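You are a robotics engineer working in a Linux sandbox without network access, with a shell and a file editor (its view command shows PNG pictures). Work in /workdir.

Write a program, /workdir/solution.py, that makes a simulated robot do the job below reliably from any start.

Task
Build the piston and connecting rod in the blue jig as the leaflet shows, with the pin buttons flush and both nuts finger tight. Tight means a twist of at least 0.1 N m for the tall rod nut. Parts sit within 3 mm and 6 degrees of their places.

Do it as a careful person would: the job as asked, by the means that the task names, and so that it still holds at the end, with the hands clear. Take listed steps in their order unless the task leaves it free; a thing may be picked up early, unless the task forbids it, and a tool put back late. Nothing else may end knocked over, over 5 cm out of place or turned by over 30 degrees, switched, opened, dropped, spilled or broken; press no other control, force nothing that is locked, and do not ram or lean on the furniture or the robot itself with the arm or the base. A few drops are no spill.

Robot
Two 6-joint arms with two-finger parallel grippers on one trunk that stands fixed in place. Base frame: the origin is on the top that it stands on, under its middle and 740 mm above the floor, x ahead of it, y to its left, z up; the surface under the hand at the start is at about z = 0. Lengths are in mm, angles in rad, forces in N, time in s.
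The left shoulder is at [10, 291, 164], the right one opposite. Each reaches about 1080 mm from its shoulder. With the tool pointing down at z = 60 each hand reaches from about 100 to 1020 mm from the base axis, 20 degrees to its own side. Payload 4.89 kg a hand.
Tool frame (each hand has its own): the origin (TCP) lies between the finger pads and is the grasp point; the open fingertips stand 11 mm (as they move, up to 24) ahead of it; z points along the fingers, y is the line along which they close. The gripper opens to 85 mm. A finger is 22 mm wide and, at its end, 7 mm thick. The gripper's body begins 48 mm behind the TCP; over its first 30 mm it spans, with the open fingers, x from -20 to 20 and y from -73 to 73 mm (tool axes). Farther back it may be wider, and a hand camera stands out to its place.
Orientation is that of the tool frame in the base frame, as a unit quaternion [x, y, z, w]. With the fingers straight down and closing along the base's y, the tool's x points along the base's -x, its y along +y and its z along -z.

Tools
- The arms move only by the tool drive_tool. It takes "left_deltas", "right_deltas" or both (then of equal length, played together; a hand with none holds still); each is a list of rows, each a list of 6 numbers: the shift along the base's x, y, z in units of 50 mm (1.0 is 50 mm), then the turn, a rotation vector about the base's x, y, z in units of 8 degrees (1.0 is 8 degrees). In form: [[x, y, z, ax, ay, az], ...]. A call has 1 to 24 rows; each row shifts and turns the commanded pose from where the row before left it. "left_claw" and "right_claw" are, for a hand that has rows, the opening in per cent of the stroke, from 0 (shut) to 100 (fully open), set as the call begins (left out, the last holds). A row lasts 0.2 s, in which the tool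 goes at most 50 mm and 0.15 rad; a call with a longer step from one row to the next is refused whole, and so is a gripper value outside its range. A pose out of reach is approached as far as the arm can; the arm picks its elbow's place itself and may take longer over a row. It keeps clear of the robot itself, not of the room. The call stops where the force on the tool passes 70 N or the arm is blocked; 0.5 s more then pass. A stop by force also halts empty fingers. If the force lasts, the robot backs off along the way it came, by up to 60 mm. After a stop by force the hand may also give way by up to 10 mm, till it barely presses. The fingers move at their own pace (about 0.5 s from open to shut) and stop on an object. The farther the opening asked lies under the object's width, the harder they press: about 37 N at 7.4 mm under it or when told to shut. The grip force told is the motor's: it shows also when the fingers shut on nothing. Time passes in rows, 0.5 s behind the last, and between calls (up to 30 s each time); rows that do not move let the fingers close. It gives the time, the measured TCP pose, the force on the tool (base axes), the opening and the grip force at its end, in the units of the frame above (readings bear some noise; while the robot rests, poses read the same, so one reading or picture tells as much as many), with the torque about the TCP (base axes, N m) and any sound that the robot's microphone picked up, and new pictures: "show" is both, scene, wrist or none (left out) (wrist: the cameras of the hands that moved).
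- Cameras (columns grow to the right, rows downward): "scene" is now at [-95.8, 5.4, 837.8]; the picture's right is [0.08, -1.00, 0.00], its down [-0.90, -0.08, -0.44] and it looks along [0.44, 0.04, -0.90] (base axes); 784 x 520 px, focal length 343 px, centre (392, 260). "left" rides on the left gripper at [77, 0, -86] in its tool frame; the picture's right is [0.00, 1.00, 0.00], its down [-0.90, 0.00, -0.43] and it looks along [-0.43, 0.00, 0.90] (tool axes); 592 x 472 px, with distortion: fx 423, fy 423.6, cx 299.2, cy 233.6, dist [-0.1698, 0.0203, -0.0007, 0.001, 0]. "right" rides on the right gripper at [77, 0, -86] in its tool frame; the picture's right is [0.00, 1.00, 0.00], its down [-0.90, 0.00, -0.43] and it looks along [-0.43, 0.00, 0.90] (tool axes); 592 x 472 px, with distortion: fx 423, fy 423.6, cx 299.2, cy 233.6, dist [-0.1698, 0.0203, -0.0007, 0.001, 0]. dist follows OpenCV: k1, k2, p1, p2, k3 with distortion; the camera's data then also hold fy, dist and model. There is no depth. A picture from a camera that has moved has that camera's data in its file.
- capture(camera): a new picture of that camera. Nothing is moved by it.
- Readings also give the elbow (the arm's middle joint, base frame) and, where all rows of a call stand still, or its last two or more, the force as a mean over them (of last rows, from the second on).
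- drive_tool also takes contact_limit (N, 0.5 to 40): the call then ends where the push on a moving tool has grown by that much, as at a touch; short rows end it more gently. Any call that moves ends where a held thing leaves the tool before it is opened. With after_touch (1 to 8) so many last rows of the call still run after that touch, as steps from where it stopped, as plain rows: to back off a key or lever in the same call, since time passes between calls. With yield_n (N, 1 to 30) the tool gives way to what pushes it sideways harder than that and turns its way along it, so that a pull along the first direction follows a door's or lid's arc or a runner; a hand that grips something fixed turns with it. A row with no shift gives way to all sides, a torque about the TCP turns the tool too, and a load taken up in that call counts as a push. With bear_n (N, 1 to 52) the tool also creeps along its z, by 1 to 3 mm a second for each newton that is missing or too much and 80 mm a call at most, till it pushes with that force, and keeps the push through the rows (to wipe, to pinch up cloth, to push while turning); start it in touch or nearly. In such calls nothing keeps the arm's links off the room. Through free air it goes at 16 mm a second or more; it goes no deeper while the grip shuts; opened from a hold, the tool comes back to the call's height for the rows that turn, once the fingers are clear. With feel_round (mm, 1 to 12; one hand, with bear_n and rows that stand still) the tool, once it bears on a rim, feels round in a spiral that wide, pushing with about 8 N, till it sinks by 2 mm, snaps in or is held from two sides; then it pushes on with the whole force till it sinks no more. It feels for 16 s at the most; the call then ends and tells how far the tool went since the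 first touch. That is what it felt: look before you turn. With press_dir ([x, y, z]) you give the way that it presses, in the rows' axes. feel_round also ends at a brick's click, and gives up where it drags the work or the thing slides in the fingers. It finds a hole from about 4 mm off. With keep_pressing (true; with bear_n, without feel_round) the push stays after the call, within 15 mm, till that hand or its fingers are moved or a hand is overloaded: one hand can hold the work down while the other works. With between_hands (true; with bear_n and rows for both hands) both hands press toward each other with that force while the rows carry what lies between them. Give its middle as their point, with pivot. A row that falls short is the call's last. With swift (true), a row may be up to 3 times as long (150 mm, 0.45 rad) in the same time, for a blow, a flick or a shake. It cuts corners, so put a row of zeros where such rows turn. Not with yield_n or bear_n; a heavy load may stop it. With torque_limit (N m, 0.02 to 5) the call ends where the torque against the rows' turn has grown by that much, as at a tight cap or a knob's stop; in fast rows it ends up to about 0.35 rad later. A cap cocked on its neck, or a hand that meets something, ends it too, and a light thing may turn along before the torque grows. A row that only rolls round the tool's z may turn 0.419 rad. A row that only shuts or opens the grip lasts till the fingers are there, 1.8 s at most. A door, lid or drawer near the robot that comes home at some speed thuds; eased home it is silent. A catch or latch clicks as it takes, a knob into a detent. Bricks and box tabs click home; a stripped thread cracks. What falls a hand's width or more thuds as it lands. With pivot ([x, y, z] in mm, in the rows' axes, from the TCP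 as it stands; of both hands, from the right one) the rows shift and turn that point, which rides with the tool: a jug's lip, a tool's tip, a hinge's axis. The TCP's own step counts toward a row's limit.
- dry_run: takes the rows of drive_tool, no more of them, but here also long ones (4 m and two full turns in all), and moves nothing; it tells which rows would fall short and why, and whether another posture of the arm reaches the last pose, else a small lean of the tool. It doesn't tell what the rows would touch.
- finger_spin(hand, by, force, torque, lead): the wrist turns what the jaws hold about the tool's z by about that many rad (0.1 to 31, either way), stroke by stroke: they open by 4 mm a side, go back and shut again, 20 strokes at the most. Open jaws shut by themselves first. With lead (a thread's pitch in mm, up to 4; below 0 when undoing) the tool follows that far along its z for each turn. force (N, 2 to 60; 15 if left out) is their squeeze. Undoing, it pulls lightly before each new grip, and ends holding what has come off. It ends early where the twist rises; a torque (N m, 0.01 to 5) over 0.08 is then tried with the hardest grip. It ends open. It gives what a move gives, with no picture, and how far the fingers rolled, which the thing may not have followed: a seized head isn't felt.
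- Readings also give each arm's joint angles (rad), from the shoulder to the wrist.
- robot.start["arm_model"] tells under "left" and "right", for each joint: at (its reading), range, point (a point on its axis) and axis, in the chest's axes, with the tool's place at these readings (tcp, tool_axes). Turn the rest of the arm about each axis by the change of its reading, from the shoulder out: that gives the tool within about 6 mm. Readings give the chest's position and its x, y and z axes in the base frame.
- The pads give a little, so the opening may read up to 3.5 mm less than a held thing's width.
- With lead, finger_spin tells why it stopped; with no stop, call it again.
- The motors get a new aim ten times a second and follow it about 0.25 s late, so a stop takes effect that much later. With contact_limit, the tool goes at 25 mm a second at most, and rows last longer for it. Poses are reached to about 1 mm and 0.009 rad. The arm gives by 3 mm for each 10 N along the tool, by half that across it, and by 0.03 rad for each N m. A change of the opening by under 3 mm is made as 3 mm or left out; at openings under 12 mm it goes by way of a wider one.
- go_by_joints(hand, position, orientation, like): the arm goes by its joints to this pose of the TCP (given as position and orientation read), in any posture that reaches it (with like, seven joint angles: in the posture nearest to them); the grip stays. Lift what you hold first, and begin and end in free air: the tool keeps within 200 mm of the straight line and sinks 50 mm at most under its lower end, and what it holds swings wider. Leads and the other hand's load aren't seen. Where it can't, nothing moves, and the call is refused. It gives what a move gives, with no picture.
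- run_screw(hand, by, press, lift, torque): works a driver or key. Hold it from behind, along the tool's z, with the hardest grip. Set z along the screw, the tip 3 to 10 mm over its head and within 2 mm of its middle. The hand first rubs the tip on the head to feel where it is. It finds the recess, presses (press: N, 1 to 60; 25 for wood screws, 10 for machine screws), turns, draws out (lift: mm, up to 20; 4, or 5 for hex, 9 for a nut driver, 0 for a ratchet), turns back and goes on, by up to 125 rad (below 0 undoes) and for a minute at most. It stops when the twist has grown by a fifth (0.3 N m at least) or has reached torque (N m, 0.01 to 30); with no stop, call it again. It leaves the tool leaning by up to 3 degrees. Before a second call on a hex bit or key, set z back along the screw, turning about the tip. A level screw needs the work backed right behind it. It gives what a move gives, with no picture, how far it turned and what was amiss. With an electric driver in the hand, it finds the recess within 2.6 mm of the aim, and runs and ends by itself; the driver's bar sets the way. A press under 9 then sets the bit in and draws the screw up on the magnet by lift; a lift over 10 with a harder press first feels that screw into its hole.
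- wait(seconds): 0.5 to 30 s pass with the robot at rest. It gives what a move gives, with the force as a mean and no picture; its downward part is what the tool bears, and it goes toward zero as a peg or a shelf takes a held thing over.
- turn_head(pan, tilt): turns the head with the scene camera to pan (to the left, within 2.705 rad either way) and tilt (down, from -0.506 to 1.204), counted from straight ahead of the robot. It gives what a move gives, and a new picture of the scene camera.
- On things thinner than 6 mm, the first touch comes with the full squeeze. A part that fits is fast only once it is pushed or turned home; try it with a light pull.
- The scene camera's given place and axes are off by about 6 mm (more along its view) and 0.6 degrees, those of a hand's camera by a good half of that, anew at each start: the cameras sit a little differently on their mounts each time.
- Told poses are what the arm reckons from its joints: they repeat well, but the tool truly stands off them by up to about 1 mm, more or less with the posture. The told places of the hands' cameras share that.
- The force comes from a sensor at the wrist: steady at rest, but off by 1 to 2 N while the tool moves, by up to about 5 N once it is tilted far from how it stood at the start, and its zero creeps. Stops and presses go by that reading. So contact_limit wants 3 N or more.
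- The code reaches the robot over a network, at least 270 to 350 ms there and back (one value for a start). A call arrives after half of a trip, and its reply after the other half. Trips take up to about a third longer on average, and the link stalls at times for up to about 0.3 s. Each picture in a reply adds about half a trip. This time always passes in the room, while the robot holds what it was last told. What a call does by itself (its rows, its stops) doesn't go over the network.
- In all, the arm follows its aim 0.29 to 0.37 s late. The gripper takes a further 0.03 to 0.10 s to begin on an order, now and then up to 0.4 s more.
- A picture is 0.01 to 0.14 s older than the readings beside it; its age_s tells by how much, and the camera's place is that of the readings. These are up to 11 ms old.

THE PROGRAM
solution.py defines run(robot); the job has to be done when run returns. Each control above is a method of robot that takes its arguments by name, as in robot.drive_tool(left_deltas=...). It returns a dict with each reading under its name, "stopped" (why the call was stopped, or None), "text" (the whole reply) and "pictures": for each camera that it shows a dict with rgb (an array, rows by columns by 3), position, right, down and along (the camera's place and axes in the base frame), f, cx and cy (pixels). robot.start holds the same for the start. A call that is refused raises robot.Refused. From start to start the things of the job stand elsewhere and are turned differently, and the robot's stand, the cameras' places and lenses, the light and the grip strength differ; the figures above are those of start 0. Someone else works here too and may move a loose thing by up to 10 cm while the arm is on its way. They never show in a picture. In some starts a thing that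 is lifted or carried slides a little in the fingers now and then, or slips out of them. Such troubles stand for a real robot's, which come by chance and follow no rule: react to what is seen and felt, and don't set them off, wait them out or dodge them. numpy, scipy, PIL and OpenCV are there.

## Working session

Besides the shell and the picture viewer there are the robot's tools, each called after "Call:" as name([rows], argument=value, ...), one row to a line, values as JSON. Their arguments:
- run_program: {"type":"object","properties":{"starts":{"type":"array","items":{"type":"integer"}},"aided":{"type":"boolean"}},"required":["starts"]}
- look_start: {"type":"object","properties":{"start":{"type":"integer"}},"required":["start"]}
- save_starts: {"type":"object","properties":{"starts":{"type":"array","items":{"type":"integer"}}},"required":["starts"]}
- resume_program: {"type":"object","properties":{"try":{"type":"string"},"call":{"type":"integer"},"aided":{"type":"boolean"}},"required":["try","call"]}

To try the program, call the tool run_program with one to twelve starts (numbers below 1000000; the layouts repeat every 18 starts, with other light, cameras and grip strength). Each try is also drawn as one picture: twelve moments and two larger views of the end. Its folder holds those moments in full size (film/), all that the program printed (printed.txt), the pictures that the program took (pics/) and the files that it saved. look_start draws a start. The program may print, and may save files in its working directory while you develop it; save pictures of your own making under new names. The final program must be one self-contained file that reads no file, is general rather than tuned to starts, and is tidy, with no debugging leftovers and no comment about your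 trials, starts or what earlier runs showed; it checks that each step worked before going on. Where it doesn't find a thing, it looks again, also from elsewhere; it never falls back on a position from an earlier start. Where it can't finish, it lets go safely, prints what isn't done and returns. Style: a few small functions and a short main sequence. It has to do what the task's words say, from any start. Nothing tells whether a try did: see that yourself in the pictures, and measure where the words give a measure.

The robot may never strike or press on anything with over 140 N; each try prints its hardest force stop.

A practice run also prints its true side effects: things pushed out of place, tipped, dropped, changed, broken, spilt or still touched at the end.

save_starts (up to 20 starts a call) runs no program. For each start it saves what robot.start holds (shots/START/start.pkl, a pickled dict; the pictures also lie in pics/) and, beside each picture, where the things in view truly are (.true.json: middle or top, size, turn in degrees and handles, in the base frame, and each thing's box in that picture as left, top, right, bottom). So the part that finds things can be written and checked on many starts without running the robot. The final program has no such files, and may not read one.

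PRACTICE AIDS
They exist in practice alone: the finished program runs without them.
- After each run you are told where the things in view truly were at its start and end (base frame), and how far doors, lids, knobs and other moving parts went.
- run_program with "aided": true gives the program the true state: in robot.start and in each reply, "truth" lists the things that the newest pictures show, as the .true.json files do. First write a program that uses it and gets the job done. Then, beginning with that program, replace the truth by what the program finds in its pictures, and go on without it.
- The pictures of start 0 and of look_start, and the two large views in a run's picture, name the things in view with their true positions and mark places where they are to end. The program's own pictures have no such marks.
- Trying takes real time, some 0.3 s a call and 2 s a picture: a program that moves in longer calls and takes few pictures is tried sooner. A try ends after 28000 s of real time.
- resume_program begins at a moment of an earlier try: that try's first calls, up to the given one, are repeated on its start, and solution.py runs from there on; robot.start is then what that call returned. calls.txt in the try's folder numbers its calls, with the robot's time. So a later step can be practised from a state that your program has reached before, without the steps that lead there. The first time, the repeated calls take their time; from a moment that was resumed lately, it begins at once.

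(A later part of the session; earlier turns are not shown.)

```bash
cd /workdir && cat src/70_job.py src/90_main.py src/dev.py
```

```text
# ---------------------------------------------------------------- taking and putting

PECKS = [(0, 0)] + arc(1.5, 90, 390, 6) + arc(3, 90, 360, 4)
# How far short of its goal a part may stop, and how far beyond it is fed, where these are not 5 and 15.
LEEWAYS = {"piston": (2.2, 15), "nut": (2.2, 15), "pin": (5, 8), "button": (2.2, 1)}


def confirm(cell, name, view):
    """Fits a part anew in a close view, by way of its holder if it is in one. Raises a setback if it is gone."""
    for thing in ([KEPT[name][0]] if name in cell.kept else []) + [name]:
        shape, pose = cell.shape(thing), cell.things[thing]
        cover = cell.solid(without=[thing] + cell.parts_in(thing))
        if len(outline(view, shape.at(pose), cover)[0]) < 25:
            continue
        spread = (0.7, 0.7, 0.2, 0.01, 0.01, 1.5) if thing in cell.kept else (3, 3, 0.3, 0.01, 0.01, 6)
        pose, quality = refit(shape, pose, [view], spread, cover, level_pivot(shape, pose), LEVEL, 5)
        note("confirm", thing, inv(cell.things[thing]) @ pose, quality)  # dev
        if quality < 0.33:
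            cell.forget(thing)
            raise Setback(f"the {thing} is not where it was")
        cell.place(thing, pose)


def post_of(cell, name):
    """The board in whose post a button still sits, else None."""
    if kind_of(name) == "button":
        board, seat = KEPT[name]
        return board if apart(cell.last_seen[board] @ seat, cell.things[name])[0] < 10 else None


def draw_out(cell, arm, board):
    """Draws the held button out of its post, with a wiggle if the light board is seen to come along."""
    name, start, shape, drawn = arm.holds, arm.aim, cell.shape(board), 0
    for wiggle in (0, 4):
        was, stem = cell.last_seen[board], arm.aim @ inv(arm.grip) @ shift(y=11)
        about = frame(stem[:3, 3], was[:3, :3])
        arm.glide([about @ shift(0, (drawn - 18) * k / 12, -0.5 * (not wiggle)) @ turn("z", wiggle * np.sin(k * np.pi / 3))
                   @ inv(about) @ arm.aim for k in range(13)], contact_limit=20)
        cover = cell.solid(without=[board] + cell.parts_in(board))
        cell.place(board, refit(shape, was, [cell.look(arm)], FLAT, cover, level_pivot(shape, was), LEVEL, 20)[0])
        drawn = -(inv(cell.things[board] @ KEPT[name][1]) @ arm.pose @ inv(arm.grip))[1, 3]
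        note("draw out", drawn, inv(was) @ cell.things[board], arm.reading[arm.side + "_force"])  # dev
        if drawn > 14:
            return
    arm.move([start], 4, contact_limit=20)
    arm.holds, arm.exit = None, start @ shift(z=-HOVER)
    cell.kept.append(name)
    cell.forget(board)
    raise Setback(f"the {name} sticks in its post")


def take(cell, name, goals, arms, least=0.3):
    """Picks a part up so that it can go to one of the goals. Gives the arm, or None if there is no such grasp."""
    board = post_of(cell, name)
    way_out = frame(18 * cell.last_seen[board][:3, :3] @ OUT if board else 15 * UP)
    for arm, grasp, goal in islice(plans(cell, name, goals, arms, least), 100):
        tool, end = cell.things[name] @ grasp.pose, goal.pose @ grasp.pose
        free = way_out @ tool
        then = [tool, free, raised(free, 280), frame(goal.way) @ end, end]
        if travel(cell, arm, tool @ shift(z=-HOVER), grasp.opening, then):
            break
    else:
        return None
    note("take", name, arm.side, grasp.pose, grasp.opening, grasp.cost, tilts([cell.things[name], goal.pose], [grasp], 180).ravel())  # dev
    arm.exit = arm.aim
    confirm(cell, name, cell.look(arm))
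    tool = cell.things[name] @ grasp.pose
    cell.forget(name)
    cell.foiled.append(tool)
    arm.settle(tool @ shift(z=-HOVER))
    if not arm.glide([tool], 5, contact_limit=9):
        arm.settle(tool)
    if apart(arm.pose, tool)[0] > 2.5:
        raise Setback(f"the fingers are held up on their way to the {name}")
    arm.set_jaws(0)
    if abs(arm.width - grasp.width) > 2.4:
        arm.set_jaws(grasp.opening)
        raise Setback(f"the fingers missed the {name}")
    arm.holds, arm.grip, arm.span, arm.exit = name, grasp.pose, arm.width, None
    cell.foiled.clear()
    if board:
        draw_out(cell, arm, board)
    else:
        arm.move([way_out @ tool], 4, contact_limit=20)
    return arm


def check_hold(cell, arm):
    """Raises a setback if the part has left the fingers."""
    if arm.holds is not None and arm.width < 5:
        name, arm.holds = arm.holds, None
        cell.last_seen[name] = shift(*arm.pose[:2, 3])
        raise Setback(f"the {name} slipped out of the fingers")


def grip_seen(cell, arm, view):
    """The grip on the held part as the hand's own camera shows it, for the part may have slid.

    The picture tells little along the line of sight, so there the slide is taken to be downward."""
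    shape, held, pivot = shape_of(arm.holds), view.tool @ inv(arm.grip), arm.grip @ shift(z=18)
    here, lower = (refit(shape, shift(z=-drop) @ held, [view], (1.5, 0.2, 1.5, 0.7, 3, 0.7), cell.solid(), pivot,
                         view.tool[:3, [0, 2]].T, 6) for drop in (0, 10))
    pose, quality = lower if lower[1] > here[1] + 0.07 else here
    was, now = apply(held, middle(shape)), apply(pose, middle(shape))
    sight, weights = unit(now - view.eye), np.array([4, 4, 0.04])
    depth = (was - now) * weights @ sight / (sight * weights @ sight + (arm.width / 60) ** 4)
    note("in hand", arm.holds, step_between(held @ pivot, pose @ pivot), "->", now + depth * sight - was, quality)  # dev
    return inv(frame(depth * sight) @ pose) @ view.tool if quality > 0.25 else arm.grip


def sighted(cell, view, guides, held=Shape()):
    """The shift from where the guides are known to be to where this view has them."""
    if not guides:
        return np.eye(4)
    error, quality = refit(cell.solid(guides), np.eye(4), [view], (1.5, 1.5, 0.3, 0.01, 0.01, 2.5),
                           cell.solid(without=guides) + held, frame(cell.things[guides[0]][:3, 3]), LEVEL, 3)
    note("sighted", guides[0], inv(cell.things[guides[0]]) @ error @ cell.things[guides[0]], quality)  # dev
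    return error if quality > 0.25 else np.eye(4)


def inspect(cell, arm, name, goal):
    """Notes where a part that was just let go is seen, provided that it is seen near its goal."""
    view, shape = cell.look(arm), shape_of(name)
    view.pose = inv(sighted(cell, view, goal.guides, shape.at(goal.pose))) @ view.pose
    pose, quality = fit(shape, goal.pose, [view], (1, 1, 1, 2, 2, 2), cell.solid(), pivot=frame(middle(shape)))
    note("inspect", name, inv(goal.pose) @ pose, quality, evidence(shape, pose, [view], cell.solid()))  # dev
    if quality > 0.3:
        cell.place(name, pose)


def feed(arm, end, way):
    """Feeds the held part against `way` till it stops, and a little to each side where that is short of the end.

    The longer this takes, the more it lets pass: on a lead-in, the part slides the rest by itself."""
    side, (short, beyond) = unit(np.cross(way, (0.01, 0.02, 1))), LEEWAYS.get(kind_of(arm.holds), (5, 15))
    for count, aside in enumerate(np.array(PECKS) @ (side, np.cross(side, way))):
        start = frame(aside + way * ((arm.aim - end)[:3, 3] @ way)) @ end
        arm.glide([start, frame(aside - beyond * way) @ end], 2 + 2 * way[2], contact_limit=7)
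        note("feed", arm.holds, aside, (arm.pose - end)[:3, 3] @ way, arm.reading[arm.side + "_force"], bore(arm.reading))  # dev
        if (arm.pose - end)[:3, 3] @ way < max(short, 2.2 + 0.3 * count) or arm.width < 5:
            return True
        arm.glide([frame(3 * way) @ arm.aim])
    return False


def insert(cell, arm, goal):
    """Lines the held part up by sight and brings it to its goal. Tells whether it got there."""
    for _ in range(2):
        check_hold(cell, arm)
        view = cell.look(arm)
        arm.grip = grip_seen(cell, arm, view)
        if putting_cost(cell.room(arm, None), goal, arm.grip, arm.width, -1.5) == np.inf:
            note("slid too far", [cell.room(arm, s).clearance(goal.pose @ arm.grip @ shift(z=-z), arm.width) for s in (None, FAR_ASIDE) for z in (0, 40)])  # dev
            return False
        end = sighted(cell, view, goal.guides, shape_of(arm.holds).at(view.tool @ inv(arm.grip))) @ goal.pose @ arm.grip
        end = disturbed(cell, end, unit(goal.way), goal)  # dev
        arm.exit = frame(goal.way) @ end
        arm.settle(arm.exit)
        if not goal.guides:
            arm.glide([shift(z=-10) @ end], 4, contact_limit=7)
        if not goal.guides or feed(arm, end, unit(goal.way)):
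            check_hold(cell, arm)
            return True
        arm.back_off()
    note("does not go in")  # dev
    return False


def approach(cell, arm, goals):
    """Carries the held part to where it sets out for one of the goals. Gives that goal, or None."""
    for goal in islice(placings(cell, arm, goals), 10):
        end = goal.pose @ arm.grip
        if max(apart(arm.aim, frame(goal.way) @ end)) < 8 or travel(cell, arm, frame(goal.way) @ end, then=retreat(end)):
            return goal


def let_go(cell, arm, place):
    name, arm.holds, arm.exit = arm.holds, None, arm.aim @ shift(z=-HOVER)
    cell.last_seen[name] = place
    arm.set_jaws(arm.width + SPARE)
    arm.back_off()


def put(cell, arm, goal):
    """Brings the held part from where it sets out to its goal and lets it go. Tells whether it did."""
    name = arm.holds
    if goal is None or not insert(cell, arm, goal):
        return False
    let_go(cell, arm, goal.pose)
    if goal.guides == ["piston"]:
        cell.place(name, frame(-6 * unit(goal.way)) @ goal.pose)
    elif goal.guides:
        inspect(cell, arm, name, goal)
    return True


def let_down(cell, arm):
    """Lowers the held part onto a free spot until it touches, however it hangs in the jaws, and lets it go."""
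    size = norm(np.ptp(shape_of(arm.holds).triangles, axis=(0, 1)))
    for (spot, _), yaw in product(free_spots(cell, arm.holds), (0, 90, 270)):
        low = spot @ shift(z=tip_reach(0) + 3) @ turn("z", yaw) @ DOWN
        if travel(cell, arm, shift(z=size + 10) @ low, then=[low]):
            arm.glide([low], 5, contact_limit=5)
            return let_go(cell, arm, spot)
    raise Setback(f"there is nowhere to put the {arm.holds}")


def set_aside(cell, arm, goals=None):
    """Sets the held part down where it can well be taken anew."""
    cell.other(arm).back_off()
    goals = goals or spare_goals(cell, arm.holds)
    if not any(put(cell, arm, approach(cell, arm, goals)) for _ in range(2)):
        let_down(cell, arm)


def recover(cell):
    """Notes what has slipped, loosens empty jaws and takes the hands out of tight places."""
    for arm in cell.arms:
        with suppress(Setback):
            check_hold(cell, arm)
        if arm.holds is None and arm.opening == 0:
            arm.set_jaws(arm.width + 4)
        arm.back_off()
        if arm.fault([raised(arm.aim, 250)]):
            arm.glide([frame(15 * unit((330, 0, 200) - arm.aim[:3, 3])) @ arm.aim], 4, contact_limit=7)


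def empty_hands(cell):
    recover(cell)
    for arm in cell.arms:
        if arm.holds is not None:
            set_aside(cell, arm)


def know(cell, name):
    """Finds a part again if its place is not known."""
    if name in cell.things or cell.holder(name):
        return
    if name in cell.kept:
        find(cell, KEPT[name][0], [])
    else:
        haunts = [cell.last_seen[name]] + [goal_of(cell, name).pose] * (name not in IN_THE_BORE)
        if name in KEPT:
            haunts.append(cell.last_seen[KEPT[name][0]] @ KEPT[name][1])
        find(cell, name, [], haunts)


def is_seated(cell, name):
    if name in cell.things and name not in cell.built and sits_at(name, cell.things[name], goal_of(cell, name)):
        cell.place(name, goal_of(cell, name).pose)
        cell.built.append(name)
    return name in cell.built


def rearrange(cell, name):
    """Moves a part that cannot be taken straight to its seat to where it can be taken better."""
    goals = spare_goals(cell, name)
    for least in (0.3, 0.3, -1.5):
        arm = take(cell, name, goals, cell.free_arms(), least)
        if arm is not None:
            return set_aside(cell, arm, goals)
        empty_hands(cell)
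    cell.foiled.clear()
    cell.forget(KEPT[name][0] if name in cell.kept else name)
    raise Setback(f"the {name} cannot be taken")


def bring(cell, name):
    """Carries a part to where it sets out for its seat, and stays there. Gives the arm and the goal.

    Where that cannot be done, it makes it easier for the next attempt and raises a setback."""
    arms, goals = seating_arms(cell, name), [goal_of(cell, name)]
    arm = cell.holder(name) or take(cell, name, goals, arms)
    goal = approach(cell, arm, goals) if arm in arms else None
    if goal is not None:
        arm.busy = True
        return arm, goal
    if arm is None:
        rearrange(cell, name)
    else:
        set_aside(cell, arm)
    raise Setback(f"the {name} could not be brought to its seat")


def seat(cell, arm, goal):
    """Puts the held part into its seat, or else aside. Tells whether it is seated."""
    name = arm.holds
    if not put(cell, arm, goal):
        set_aside(cell, arm)
    return is_seated(cell, name)


def install(cell, name):
    know(cell, name)
    return is_seated(cell, name) or seat(cell, *bring(cell, name))


# ---------------------------------------------------------------- pin and buttons

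# Ways to push at the bore: the jaws' opening, how far the hand is set off sideways and how far it reaches in.
TO_THE_RIM, INTO_THE_BORE = (6, (0,), 0), (22, (-14.7, 14.7), 5.5)
FLUSH, OVERSHOOT = 26.5, 1.3


def mouth(cell, side):
    """The pose of a button that sits flush on this side."""
    return cell.things["jig"] @ turn("z", 90 + 90 * side) @ shift(0, -FLUSH, PIN_LEVEL)


def pushing_poses(opening, offsets, sink):
    """Yields a cost and the tool's pose at the bore's mouth, with the corners of the tips about `sink` inside."""
    for tilt, lean, flip, offset in product((15, 22, 30, 45), (0, -25, 25), (0, 180), offsets):
        corner = turn("y", lean) @ turn("x", 2 * tilt) @ shift(z=-sink) @ turn("x", -tilt) @ shift(offset, 0, -1)
        tool = corner @ turn("z", 90) @ DOWN @ shift(11, 0, -tip_reach(opening)) @ turn("z", flip)
        yield abs(tilt - 30) + abs(lean) + flip / 4, tool


def press(cell, side, manner):
    """Pushes at what is in the bore on one side, with both fingertips or with the corner of one. The hand stays."""
    def tool(style, gap):
        return mouth(cell, side) @ shift(y=-gap) @ style

    def tightness(style):
        return 4 * room.crowding([tool(style, gap) for gap in (34, 15, -2)], manner[0], 1)

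    arm = arm_beside(cell, side)
    room = cell.room(arm, without=IN_THE_BORE + ("piston",))
    for _, style in cheapest(pushing_poses(*manner), tightness):
        if travel(cell, arm, tool(style, 34), manner[0], [tool(style, 0)]):
            break
    else:
        raise Setback(f"the {arm.side} hand cannot reach the bore")
    arm.exit, arm.busy = tool(style, 34), True
< truncated lines 336-371 >
...ll.built:
        return press(cell, side, INTO_THE_BORE)
    know(cell, BUTTONS[side])
    arm, goal = bring(cell, BUTTONS[side])
    if not insert(cell, arm, goal._replace(pose=frame(4 * cell.things["jig"][:3, 0]) @ goal.pose)):
        set_aside(cell, arm)
        raise Setback("the pin cannot be pushed over")
    return arm


def fit_button(cell, side):
    """A button tips out when it is let go unless its stem is well inside the pin, so the pin is pushed to meet it."""
    know(cell, BUTTONS[side])
    arm, goal = bring(cell, BUTTONS[side])
    helper = push_pin_over(cell, -side)
    if not seat(cell, arm, goal):
        return False
    helper.back_off()
    return has_button(cell, side, goal.pose)


def fit_buttons(cell):
    """Fits the buttons that are missing and presses both flush.

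    The first hand sinks its button a little too far, which the second makes good once the first has left."""
    if not all(name in cell.built or fit_button(cell, side) for side, name in BUTTONS.items()):
        return False
    first, second = (press(cell, side, TO_THE_RIM) for side in BUTTONS)
    first.back_off()
    second.glide([frame(OVERSHOOT * mouth(cell, 1)[:3, 1]) @ second.pose], contact_limit=7)
    note("centred", bore(second.reading))  # dev
    second.back_off()
    return all([has_button(cell, side, mouth(cell, side)) for side in BUTTONS])


# ---------------------------------------------------------------- big end

def square_up(cell):
    """Pinches the gauge and the shells' flanges into line with the rod. Tells whether they are."""
    big_end, length = cell.things["jig"] @ shift(z=SPLIT_LEVEL), 26
    tools = ((effort(arm, big_end[:3, 3]) + abs(tilt), arm,
              big_end @ turn("z", yaw) @ turn("y", tilt) @ DOWN @ shift(z=20 - tip_reach(length)))
             for arm, yaw, tilt in product(cell.arms, (0, 180), (0, -15, 15, -30, 30)))
    for _, arm, tool in cheapest(tools, lambda arm, tool: cell.room(arm).crowding(retreat(tool), 56)):
        if travel(cell, arm, tool @ shift(z=-60), 56, [tool]):
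            break
    else:
        raise Setback("no hand can reach the big end")
    tool = sighted(cell, cell.look(arm), ["jig"] + cell.built) @ tool
    arm.exit = tool @ shift(z=-60)
    arm.settle(arm.exit)
    arm.move([tool], 5, contact_limit=9)
    arm.settle(tool)
    arm.set_jaws(0)
    in_line = abs(arm.width - length) < 2.4
    note("square up", arm.side, tool, arm.width, arm.reading[arm.side + "_force"])  # dev
    arm.set_jaws(length + SPARE)
    arm.back_off()
    return in_line


def fit_cap(cell):
    """The cap lands on the upper shell's flange if that lies off the middle, so that is put right after a failure."""
    if install(cell, "cap"):
        return True
    square_up(cell)
    return False


# ---------------------------------------------------------------- nuts

NUT_SEAT, TIP_LEVEL, NUT_OPENING, STROKE = 171.7, 181.6, 17, 240
AIMED_TWIST, LEAST_TWIST = 0.145, 0.115


def over(stud, yaw, level=TIP_LEVEL):
    """The tool's pose over a stud, with the fingertips at this level."""
    return frame((*stud[:2, 3], level), stud[:3, :3]) @ turn("z", yaw) @ DOWN @ shift(z=-tip_reach(13))


def roll(arm, stud, opening, start, end, levels, pace, **limits):
    """Sets the jaws and rolls the hand about the stud, with the tips at one level before, two on the way, one after."""
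    way = np.linspace((start, levels[1]), (end, levels[2]), 2 + int(abs(end - start) / pace))
    steps = [(start, levels[0])] * 2 + list(way) + [(end, levels[3])]
    return arm.drive([over(stud, *step) for step in steps], opening, **limits)


def nut_height(cell, name, view, stud):
    """How far a nut stands over its seat."""
    seat = frame((*stud[:2, 3], NUT_SEAT))
    pose, quality = max((fit(SHAPES["nut"], seat @ shift(z=z) @ turn("z", yaw), [view], (0.3, 0.3, 1.5, 0.3, 0.3, 8),
                             cell.solid(without=[name])) for z, yaw in product((0, 2.5, 5, 7.5), (0, 20, 40))),
                        key=lambda result: result[1])
    note("nut height", inv(seat) @ pose, quality)  # dev
    if quality < 0.3:
        cell.forget(name)
        raise Setback(f"the {name} is not on its stud")
    cell.place(name, pose)
    return pose[2, 3] - NUT_SEAT


def hand_over(cell, name, stud):
    """Brings a hand over a nut so that it can roll through a whole stroke. Gives the arm and its yaw."""
    def unease(arm, yaw):
        middle_roll = abs(posture_of(arm.side, over(stud, yaw - STROKE / 2))[5])
        sweep = [over(stud, yaw - angle, 200) for angle in range(0, STROKE + 1, 40)]
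        return middle_roll + rooms[arm].crowding(sweep, 25, -50) if middle_roll < 50 else np.inf

    rooms = {arm: cell.room(arm, without=[name]) for arm in cell.arms}
    starts = ((3 * effort(arm, stud[:3, 3]), arm, yaw) for arm in cell.arms for yaw in range(30, 360, 60))
    for _, arm, yaw in cheapest(starts, unease):
        if travel(cell, arm, over(stud, yaw, 222), 24, [over(stud, yaw - angle) for angle in (0, 120, 240)]):
            return arm, yaw
    raise Setback(f"no hand can turn the {name}")


def takes_twist(arm, slack):
    """Twists the held nut on in small steps till it is tight, or weak jaws have slipped round. Tells whether it is."""
    twists = [arm.twist - slack]
    while twists[-1] < AIMED_TWIST and len(twists) < 16:
        arm.drive([arm.aim @ turn("z", 4)], 0)
        twists.append(arm.twist - slack)
    note("twists", twists, arm.width, arm.reading[arm.side + "_grip_force"])  # dev
    arm.set_jaws(NUT_OPENING)
    return max(twists) > LEAST_TWIST


def turn_nut(arm, stud, yaw, height):
    """Turns a nut by a few strokes, which are short and slow near its seat. Tells whether that made it tight."""
    low, top, high = TIP_LEVEL, TIP_LEVEL + 0.8, TIP_LEVEL + 6
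    arm.set_jaws(NUT_OPENING + 1)
    arm.move([over(stud, yaw, top)], 5, contact_limit=9)
    for _ in range(4):
        slack, (angle, pace) = arm.twist, (STROKE, 22) if height > THREAD_PITCH else (STROKE / 2, 6.5)
        stopped = roll(arm, stud, 0, yaw, yaw - angle, (top, top, low, low), pace, torque_limit=0.08)
        note("stroke", height, arm.twist - slack, arm.width, (stopped or "")[:50], bore(arm.reading))  # dev
        if stopped or arm.twist - slack > 0.05:
            return takes_twist(arm, slack)
        if roll(arm, stud, NUT_OPENING, yaw - angle, yaw, (low, high, high, top), 22):
            break
        height -= THREAD_PITCH * angle / 360
    return False


def tighten(cell, name):
    """Turns a nut on for a while. Tells whether it is then tight, and is seen on its seat."""
    def sight():
        view = cell.look(arm)
        seen = sighted(cell, view, [part for part in goal.guides if part != name], cell.solid([name])) @ stud
        return seen, nut_height(cell, name, view, seen)

    goal = goal_of(cell, name)
    stud = goal.pose @ turn("z", -30)
    arm, yaw = hand_over(cell, name, stud)
    seen, height = sight()
    arm.exit = over(seen, yaw, 222)
    arm.settle(arm.exit)
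    tight = turn_nut(arm, seen, yaw, height)
    arm.back_off()
    return tight and sight()[1] < 2


def fit_nut(cell, name):
    """The strokes shake the buttons out bit by bit, so these are pressed back in between."""
    if install(cell, name) and tighten(cell, name):
        return True
    persist(cell, fit_buttons)
    return False


# ---------------------------------------------------------------- the job

def persist(cell, step, *parts):
    """Repeats a step until it tells that it is done."""
    trouble = "it would not come right"
    for _ in range(16):
        try:
            if step(cell, *parts):
                return
        except (Setback, cell.robot.Refused) as setback:
            trouble = setback
            note("SETBACK", setback)  # dev
            recover(cell)
    raise Unfinished(trouble)


def clear_hands(cell):
    """Sets down what is still held and parks both arms."""
    empty_hands(cell)
    for arm in sorted(cell.arms, key=lambda arm: -arm.aim[2, 3]):
        park(cell, arm)
    return True


def run(robot):
    cell = Cell(robot)
    steps = [("finding the things", survey), ("piston", install, "piston"), ("rod", install, "rod"),
             ("pin", fit_pin), ("pin buttons", fit_buttons),
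             *((part, install, part) for part in ("lower shell", "gauge", "upper shell")), ("cap", fit_cap),
             ("first nut", fit_nut, "first nut"), ("pressing the shaken buttons back", fit_buttons),
             ("second nut", fit_nut, "second nut"), ("centring the gauge", square_up),
             ("pressing the buttons flush", fit_buttons)]
    steps = resumed(cell, steps)  # dev
    try:
        while steps:
            checkpoint(cell, steps)  # dev
            persist(cell, *steps[0][1:])
            steps.pop(0)
    except Unfinished as reason:
        print(f"Stopped, as {reason}. Not done: {', '.join(step[0] for step in steps)}.")
        note("UNFINISHED", reason)  # dev
    try:
        persist(cell, clear_hands)
    except Unfinished:
        print("The hands could not be taken clear.")


import resource, pickle, os, sys, gc, ctypes, time, traceback
LOG = []
STATE = dict(t=0, calls=0, pics=0, cell=None, cap=2600)
def bore(r):
    cell = STATE["cell"]
    if cell is None or "rod" not in cell.built or "jig" not in cell.things:
        return ""
    J = inv(cell.things["jig"])
    near = [(t, apply(J, t["centre"])) for t in r.get("truth") or [] if t["name"] in ("new piston", "gudgeon pin", "pin button") and "centre" in t]
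    return "BORE " + " ".join("%s %.1f" % (t["name"].split()[-1][:3], p[1]) for t, p in near if abs(p[1]) < 60 and abs(p[0]) < 30)
def fmt(a):
    if isinstance(a, np.ndarray) and a.shape == (4, 4):
        return "[%.1f %.1f %.1f | %.1f %.1f %.1f]" % tuple(step_between(np.eye(4), a))
    if isinstance(a, (np.ndarray, list, tuple)) and len(a) and not isinstance(a[0], str):
        return "(" + " ".join("%.2f" % x if abs(x) < 1 else "%.1f" % x for x in np.ravel(a)) + ")"
    if isinstance(a, (float, np.floating)):
        return "%.2f" % a
    return str(a)[:300]
def note(*args):
    with open("log.txt", "a") as f:
        f.write("%6.1f " % STATE["t"] + " ".join(fmt(a) for a in args) + "\n")
def watch(arm, poses, limits):
    r = arm.reading; STATE["t"] = r["t"]
    with open("moves.txt", "a") as f:
        f.write("%6.1f %s n%d %s miss %s F %s w %.1f %s %s %s\n" % (r["t"], arm.side, len(poses), fmt(arm.pose), fmt(step_between(poses[-1], arm.pose)), fmt(r[arm.side + "_force"]), arm.width, limits or "", (r["stopped"] or "")[:60], bore(r)))
    if r["t"] > STATE["cap"]:
        note("TIME CAP"); raise RuntimeError("time cap")
    if r["stopped"] and not limits:
        note("STOP", arm.side, arm.pose, r["stopped"])
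    extra = [k for k in r if "sound" in k or "heard" in k or "micro" in k]
    if extra:
        note("SOUND", [str(r[k]) for k in extra])
TRUE_NAME = dict(piston="new piston", rod="connecting rod", pin="gudgeon pin", button="pin button", shell="bearing shell", gauge="crankpin gauge", cap="rod cap", nut="tall rod nut")
DISTURB = dict(size=0.0, done=set())
def disturbed(cell, end, way, goal):
    name = [a.holds for a in cell.arms if a.holds][0]
    seed = int(abs(cell.robot.start["left_position"][0] * 10))
    if not goal.guides or name in DISTURB["done"] or not DISTURB["size"] or seed % 3:
        return end
    DISTURB["done"].add(name)
    v = np.random.default_rng(seed + len(DISTURB["done"])).normal(size=3)
    v = unit(v - way * (v @ way)) * DISTURB["size"]
    note("disturbed", v)
    return frame(v) @ end
DROP = dict(names=["lower shell", "gauge", "upper shell", "cap", "first nut", "second nut"], count=1, todo=None)
def dropped(arm, route):
    rng = np.random.default_rng(int(abs(arm.robot.start["left_position"][0] * 10 + arm.robot.start["right_position"][1] * 1000)) + STATE["pics"] * (DROP["todo"] is not None))
    if DROP["todo"] is None:
        DROP["todo"] = list(rng.permutation(DROP["names"])[:DROP["count"]])
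    if arm.holds in DROP["todo"] and len(route) > 4:
        DROP["todo"].remove(arm.holds)
        arm.move(route[1:2 + int(rng.uniform(0, 0.8) * (len(route) - 3))])
        arm.set_jaws(arm.width + 12); arm.set_jaws(0)
        note("DROPPED", arm.holds, arm.pose)
        raise Setback("dropped on purpose")
def keep(view, arm, cell, reply):
    STATE["pics"] += 1
    truth, extra = reply.get("truth") or [], []
    if arm.holds:
        at = apply(view.tool @ inv(arm.grip), middle(shape_of(arm.holds)))
        same = [t for t in truth if t["name"] == TRUE_NAME[kind_of(arm.holds)] and "centre" in t]
        if same:
            t = min(same, key=lambda t: norm(t["centre"] - at))
            extra = ["TRUE-belief", t["centre"] - at, "tilt", t["tilt"], "yaw", t["yaw"]]
    elif "pin" in cell.built and 38 < arm.width < 42:
        J = inv(cell.things["jig"])
        extra = ["%s %.0f t%d" % (t["name"][-6:], apply(J, t["centre"])[1], t["tilt"]) for t in truth if t["name"] in ("new piston", "gudgeon pin", "pin button") and "centre" in t]
    if not arm.holds:
        extra += ["%s(%.0f %.0f %.0f t%d)" % (n[:1] + n.split()[-1], *t["centre"], t["tilt"]) for n in SEATS if n not in cell.things and n in cell.last_seen for t in truth
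                  if t["name"] == TRUE_NAME[kind_of(n)] and "centre" in t and not any(kind_of(m) == kind_of(n) and norm(apply(p, middle(shape_of(m))) - t["centre"]) < 6 for m, p in cell.things.items() if m in SEATS)]
    note("pic", STATE["pics"], arm.side, *extra)
    os.makedirs("views", exist_ok=True)
    meta = {k: v for k, v in view.__dict__.items() if k not in ("image", "field", "blind")}
    pickle.dump(dict(meta=meta, truth=truth, things=dict(cell.things), holds=arm.holds, grip=arm.grip, side=arm.side, kept=list(cell.kept), built=list(cell.built),
                     poses={a.side: a.pose for a in cell.arms}), open("views/%03d.pkl" % STATE["pics"], "wb"))
def checkpoint(cell, steps):
    STATE["cell"] = cell
    gc.collect(); ctypes.CDLL("libc.so.6").malloc_trim(0)
    state = dict(left=len(steps), t=STATE["t"], things=cell.things, last_seen=cell.last_seen, kept=cell.kept, built=cell.built,
                 arms=[{k: v for k, v in arm.__dict__.items() if k not in ("robot", "reading")} for arm in cell.arms])
    pickle.dump(state, open("state%02d.pkl" % len(steps), "wb"))
RESUME = None
def resumed(cell, steps):
    if RESUME is None:
        return steps
    state = pickle.loads(RESUME)
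    cell.things, cell.last_seen, cell.kept, cell.built = state["things"], state["last_seen"], state["kept"], state["built"]
    reading = cell.robot.wait(seconds=0.5)
    for arm, saved in zip(cell.arms, state["arms"]):
        arm.__dict__.update(saved); arm.reading = reading
    return steps[-state["left"]:]
```

```bash
cd /workdir && sed -n 330,375p src/70_job.py; cat work/mc.py; (export OMP_NUM_THREADS=1 OPENBLAS_NUM_THREADS=1; (timeout 560 python3 work/mc.py whole 0 1 2 3 4 5 6 7 8 > work/a.txt 2>&1 &) ; timeout 560 python3 work/mc.py whole 9 10 11 12 13 14 15 16 17 > work/b.txt 2>&1; sleep 5; cat work/a.txt work/b.txt | cut -c1-250)
```

```text
    for _, style in cheapest(pushing_poses(*manner), tightness):
        if travel(cell, arm, tool(style, 34), manner[0], [tool(style, 0)]):
            break
    else:
        raise Setback(f"the {arm.side} hand cannot reach the bore")
    arm.exit, arm.busy = tool(style, 34), True
    arm.settle(arm.exit)
    for force in (7, 12, 18):
        arm.glide([tool(style, -3)], 2, contact_limit=force)
        proud = (inv(mouth(cell, side)) @ (tool(style, 0) - arm.pose))[1, 3]
        note("press", side, manner[2], style, proud, arm.reading[arm.side + "_force"], arm.reading["stopped"] is not None, bore(arm.reading))  # dev
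        if proud < force / 3.5 + 3 * (manner is TO_THE_RIM and cell.other(arm).busy):
            return arm
    raise Setback("something stands out of the bore")


def fit_pin(cell):
    if not install(cell, "pin"):
        return False
    press(cell, -1, INTO_THE_BORE).back_off()
    cell.place("pin", cell.things["jig"] @ shift(z=PIN_LEVEL))
    return True


def has_button(cell, side, face):
    """Whether the hand on this side sees brass, from where it is or else from beside the jig."""
    arm = arm_beside(cell, side)
    arm.set_jaws(40)
    cell.place(BUTTONS[side], face)
    seen = shows_brass(cell.look(arm), face) or any(
        shows_brass(view, face) for view in look_at(cell, face[:3, 3], 200, heading(face[:, 1]), 35))
    if not seen:
        cell.forget(BUTTONS[side])
        note("BUTTON LOST", side)  # dev
    return seen


def push_pin_over(cell, side):
    """Has the hand on this side push the pin up to the bore's other mouth, and stay against it.

    It pushes at its button if that is in, and else with that button's stem, held beside the pin's hole."""
    if BUTTONS[side] in cell.built:
        return press(cell, side, INTO_THE_BORE)
    know(cell, BUTTONS[side])
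    arm, goal = bring(cell, BUTTONS[side])
    if not insert(cell, arm, goal._replace(pose=frame(4 * cell.things["jig"][:3, 0]) @ goal.pose)):
"""kinematic test: mc.py whole layouts..  |  mc.py part[,part] seeds.. (part dropped at random)"""
import sys,pickle,time,os,numpy as np
sys.path.insert(0,'/workdir'); import solution as S
from numpy.linalg import inv,norm
from scipy.spatial.transform import Rotation
from scipy.spatial import KDTree
src=open('/workdir/work/fake.py').read(); exec(src[src.index('class Fake'):src.index('LOG=[]')])
LOG=[]
S.note=lambda *a: (LOG.append(a), a[0]=="slid too far" and print(a)); S.watch=S.checkpoint=S.dropped=lambda *a:None
S.draw_out=lambda cell,arm,board: arm.move([S.frame(18*cell.things[board][:3,:3]@S.OUT)@arm.aim])
class V: tool=np.eye(4)
S.Cell.look=lambda s,arm: V
def confirm(cell,name,view): cell.robot.next_width=S._w
S.confirm=confirm
old=S.plans
def plans(*a):
    for p in old(*a): S._w=p[1].width; yield p
S.plans=plans
S.grip_seen=lambda cell,arm,view: arm.grip
S.sighted=lambda *a: np.eye(4)
S.inspect=lambda cell,arm,name,goal: cell.place(name,goal.pose)
S.shows_brass=lambda *a: True
h=[0]
def nut_height(*a): return 0.5
S.nut_height=nut_height; S.takes_twist=lambda *a: True
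def settled(name,pose):
    k=S.kind_of(name); shape=S.SHAPES[k]
    if pose[2,3]>100: return pose
    up=max((S.apply(same,att[2,:3]) for att,_ in S.RESTS[k] for same in S.SYMMETRIES[k]),key=lambda u:u@pose[2,:3])
    r=Rotation.align_vectors([(0,0,1)],[pose[:3,:3]@up])[0].as_matrix()
    c=S.apply(pose,S.middle(shape))
    return S.shift(*c[:2])@S.resting(shape,S.frame((0,0,0),r@pose[:3,:3]))
def find(cell,name,*a):
    if name in S.FIXTURES: cell.place(name,cell.last_seen[name])
    else: cell.place(name,settled(name,cell.last_seen[name]))
S.find=find
ld=S.let_down
def let_down(cell,arm): LOG.append(('SETBACK','LET DOWN')); return ld(cell,arm)
S.let_down=let_down
def things_of(i):
    things=pickle.load(open(f'/workdir/work/things{i}.pkl','rb'))
    if (inv(things['jig'])@things['pin board'])[1,3]>0: things['jig']=things['jig']@S.turn('z',180)
    return things
def report(only=None):
    out=[]
    for l in LOG:
        if l[0]=='take' and (only is None or l[1] in only):
            out.append('%s:%s c%d t%s'%(l[1].replace('first ','1').replace('second ','2')[:4],l[2][0],l[5],'/'.join('%.0f'%x for x in l[6])))
        if l[0] in('SETBACK','UNFINISHED') and 'brought' not in str(l[1]): out.append('!'+str(l[1])[-22:])
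    return ' '.join(out[:14])
def dropped_cell(name,seed):
    rng=np.random.default_rng(seed+1000*list(S.SEATS).index(name)); i=seed%18
    cell=S.Cell(Fake())
    for n,p in things_of(i).items(): cell.place(n,p)
    home=cell.things[name][:2,3]
    for n in S.SEATS:
        if n==name: break
        cell.forget(n); cell.place(n,S.goal_of(cell,n).pose@S.shift(y={'pin':21,'button':6}.get(S.kind_of(n),0))); cell.built.append(n)
    cell.forget(name); k=S.kind_of(name); shape=S.SHAPES[k]
    tree=KDTree(np.concatenate([S.skin_at(*t,True)[:,:3] for t in list(cell.things.items())+[('stand',np.eye(4))]])); ground=S.height_map(cell.solid()+S.FEET)
    while True:
        u=rng.uniform(); xy=u*home+(1-u)*cell.things['jig'][:2,3]+rng.normal(size=2)*50
        a=rng.integers(len(S.RESTS[k])); pose=S.shift(*xy)@S.turn('z',rng.uniform(0,360))@S.resting(shape,S.RESTS[k][a][0])
        g=float(ground(np.r_[xy,0]))
        if g>13: continue
        pose=S.shift(z=g)@pose; pts=S.skin_at(name,pose,True)[:,:3]
        if (pts[:,2]>=ground(pts)-0.5).all() and tree.query(pts[pts[:,2]>g+3])[0].min()>1: break
    cell.place(name,pose); return cell,i,xy,a,g
if __name__=='__main__':
  if sys.argv[1]=='whole':
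    for i in map(int,sys.argv[2:]):
        robot=Fake(); things=things_of(i); LOG.clear()
        def survey(cell):
            for n,p in things.items(): cell.place(n,p)
            return True
        S.survey=survey; t=time.process_time(); S.run(robot)
        print(i,'cpu %.0f sim %.0f'%(time.process_time()-t,robot.t),report(['rod','first button','second button','cap','first nut','second nut']),flush=True)
  else:
    for seed in map(int,sys.argv[2:]):
      for name in sys.argv[1].replace('_',' ').split(','):
        cell,i,xy,a,g=dropped_cell(name,seed); LOG.clear(); t=time.process_time(); ok=False
        for _ in range(6):
            try:
                if S.install(cell,name): ok=True; break
            except S.Setback as e: LOG.append(('SETBACK',e)); S.recover(cell)
        print('OK  ' if ok else 'FAIL',name,seed,xy.round(),'rest',a,'z%d'%g,'cpu %.0f'%(time.process_time()-t),report(),flush=True)
Stopped, as it would not come right. Not done: centring the gauge, pressing the buttons flush.
0 cpu 31 sim 694 rod:l c0 t0/0 1but:l c8 t29/15 2but:r c8 t19/15 cap:r c25 t15/15 1nut:r c17 t15/15 2nut:r c17 t0/0 !t would not come right
Stopped, as it would not come right. Not done: centring the gauge, pressing the buttons flush.
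1 cpu 196 sim 783 rod:r c0 t0/0 1but:r c18 t47/2 1but:r c8 t1/15 2but:l c8 t19/15 cap:l c0 t0/0 1nut:l c17 t0/0 !nd nut cannot be taken !nd nut cannot be taken !nd nut cannot be taken 2nut:r c193 t19/19 2nut:r c180 t23/53 2nut:r c17 t0/0 !t would not
Stopped, as it would not come right. Not done: centring the gauge, pressing the buttons flush.
2 cpu 35 sim 712 rod:r c0 t0/0 1but:r c8 t29/15 2but:l c8 t19/15 cap:l c18 t15/15 1nut:l c17 t0/0 2nut:l c7 t0/0 !t would not come right
Stopped, as it would not come right. Not done: centring the gauge, pressing the buttons flush.
3 cpu 34 sim 709 rod:r c0 t0/0 1but:l c8 t48/15 2but:r c8 t29/15 cap:r c18 t0/0 1nut:r c17 t29/30 2nut:r c17 t0/0 !t would not come right
Stopped, as it would not come right. Not done: centring the gauge, pressing the buttons flush.
4 cpu 42 sim 717 rod:r c0 t0/0 1but:l c8 t19/15 2but:r c8 t19/15 cap:r c12 t15/15 1nut:r c17 t0/0 2nut:r c17 t15/15 !t would not come right
Stopped, as it would not come right. Not done: centring the gauge, pressing the buttons flush.
5 cpu 67 sim 746 rod:r c0 t0/0 1but:l c8 t48/15 2but:r c8 t29/15 cap:r c20 t0/0 cap:r c24 t45/30 cap:l c0 t0/0 1nut:l c17 t15/15 2nut:r c17 t0/0 !t would not come right
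Stopped, as it would not come right. Not done: centring the gauge, pressing the buttons flush.
6 cpu 65 sim 724 rod:r c0 t0/0 1but:l c8 t23/24 1but:l c8 t1/15 2but:r c8 t29/15 cap:l c18 t0/0 1nut:r c7 t0/0 2nut:r c17 t0/0 !t would not come right
Stopped, as it would not come right. Not done: centring the gauge, pressing the buttons flush.
9 cpu 30 sim 687 rod:r c0 t0/0 1but:l c8 t29/15 2but:r c8 t29/15 cap:r c0 t1/0 1nut:r c17 t0/0 2nut:l c17 t0/0 !t would not come right
Stopped, as it would not come right. Not done: centring the gauge, pressing the buttons flush.
10 cpu 27 sim 671 rod:l c0 t0/0 1but:l c8 t29/15 2but:r c8 t19/15 cap:r c18 t0/0 1nut:r c17 t0/0 2nut:r c10 t15/15 !t would not come right
Stopped, as it would not come right. Not done: centring the gauge, pressing the buttons flush.
11 cpu 33 sim 718 rod:r c0 t0/0 1but:l c8 t29/15 2but:r c8 t19/15 cap:r c18 t8/0 1nut:r c7 t0/0 2nut:l c17 t15/15 !t would not come right
Stopped, as it would not come right. Not done: centring the gauge, pressing the buttons flush.
12 cpu 105 sim 763 rod:l c0 t0/0 1but:l c8 t29/15 2but:r c8 t25/9 2but:r c8 t1/15 cap:r c18 t0/0 1nut:r c17 t0/0 2nut:r c57 t23/1 2nut:r c180 t23/53 2nut:r c17 t0/0 !t would not come right
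Stopped, as it would not come right. Not done: centring the gauge, pressing the buttons flush.
13 cpu 38 sim 689 rod:l c0 t0/0 1but:l c8 t19/15 2but:r c8 t19/15 cap:r c18 t0/0 1nut:l c17 t0/0 2nut:l c7 t0/0 !t would not come right
Stopped, as it would not come right. Not done: centring the gauge, pressing the buttons flush.
14 cpu 57 sim 743 rod:l c0 t0/0 1but:l c8 t29/15 2but:r c8 t29/15 cap:r c20 t15/21 cap:r c24 t45/30 cap:l c0 t0/0 1nut:r c17 t0/0 2nut:r c17 t15/15 !t would not come right
Stopped, as it would not come right. Not done: centring the gauge, pressing the buttons flush.
15 cpu 204 sim 763 rod:l c0 t0/0 1but:l c8 t29/15 2but:r c8 t29/15 cap:r c0 t2/0 1nut:r c87 t15/15 2nut:l c57 t8/8 2nut:l c57 t7/7 2nut:r c57 t53/23 2nut:r c17 t0/0 !t would not come right
Stopped, as it would not come right. Not done: centring the gauge, pressing the buttons flush.
16 cpu 33 sim 671 rod:l c0 t0/0 1but:l c8 t19/15 2but:r c8 t19/15 cap:r c24 t30/30 1nut:r c17 t30/30 2nut:r c17 t0/0 !t would not come right
```

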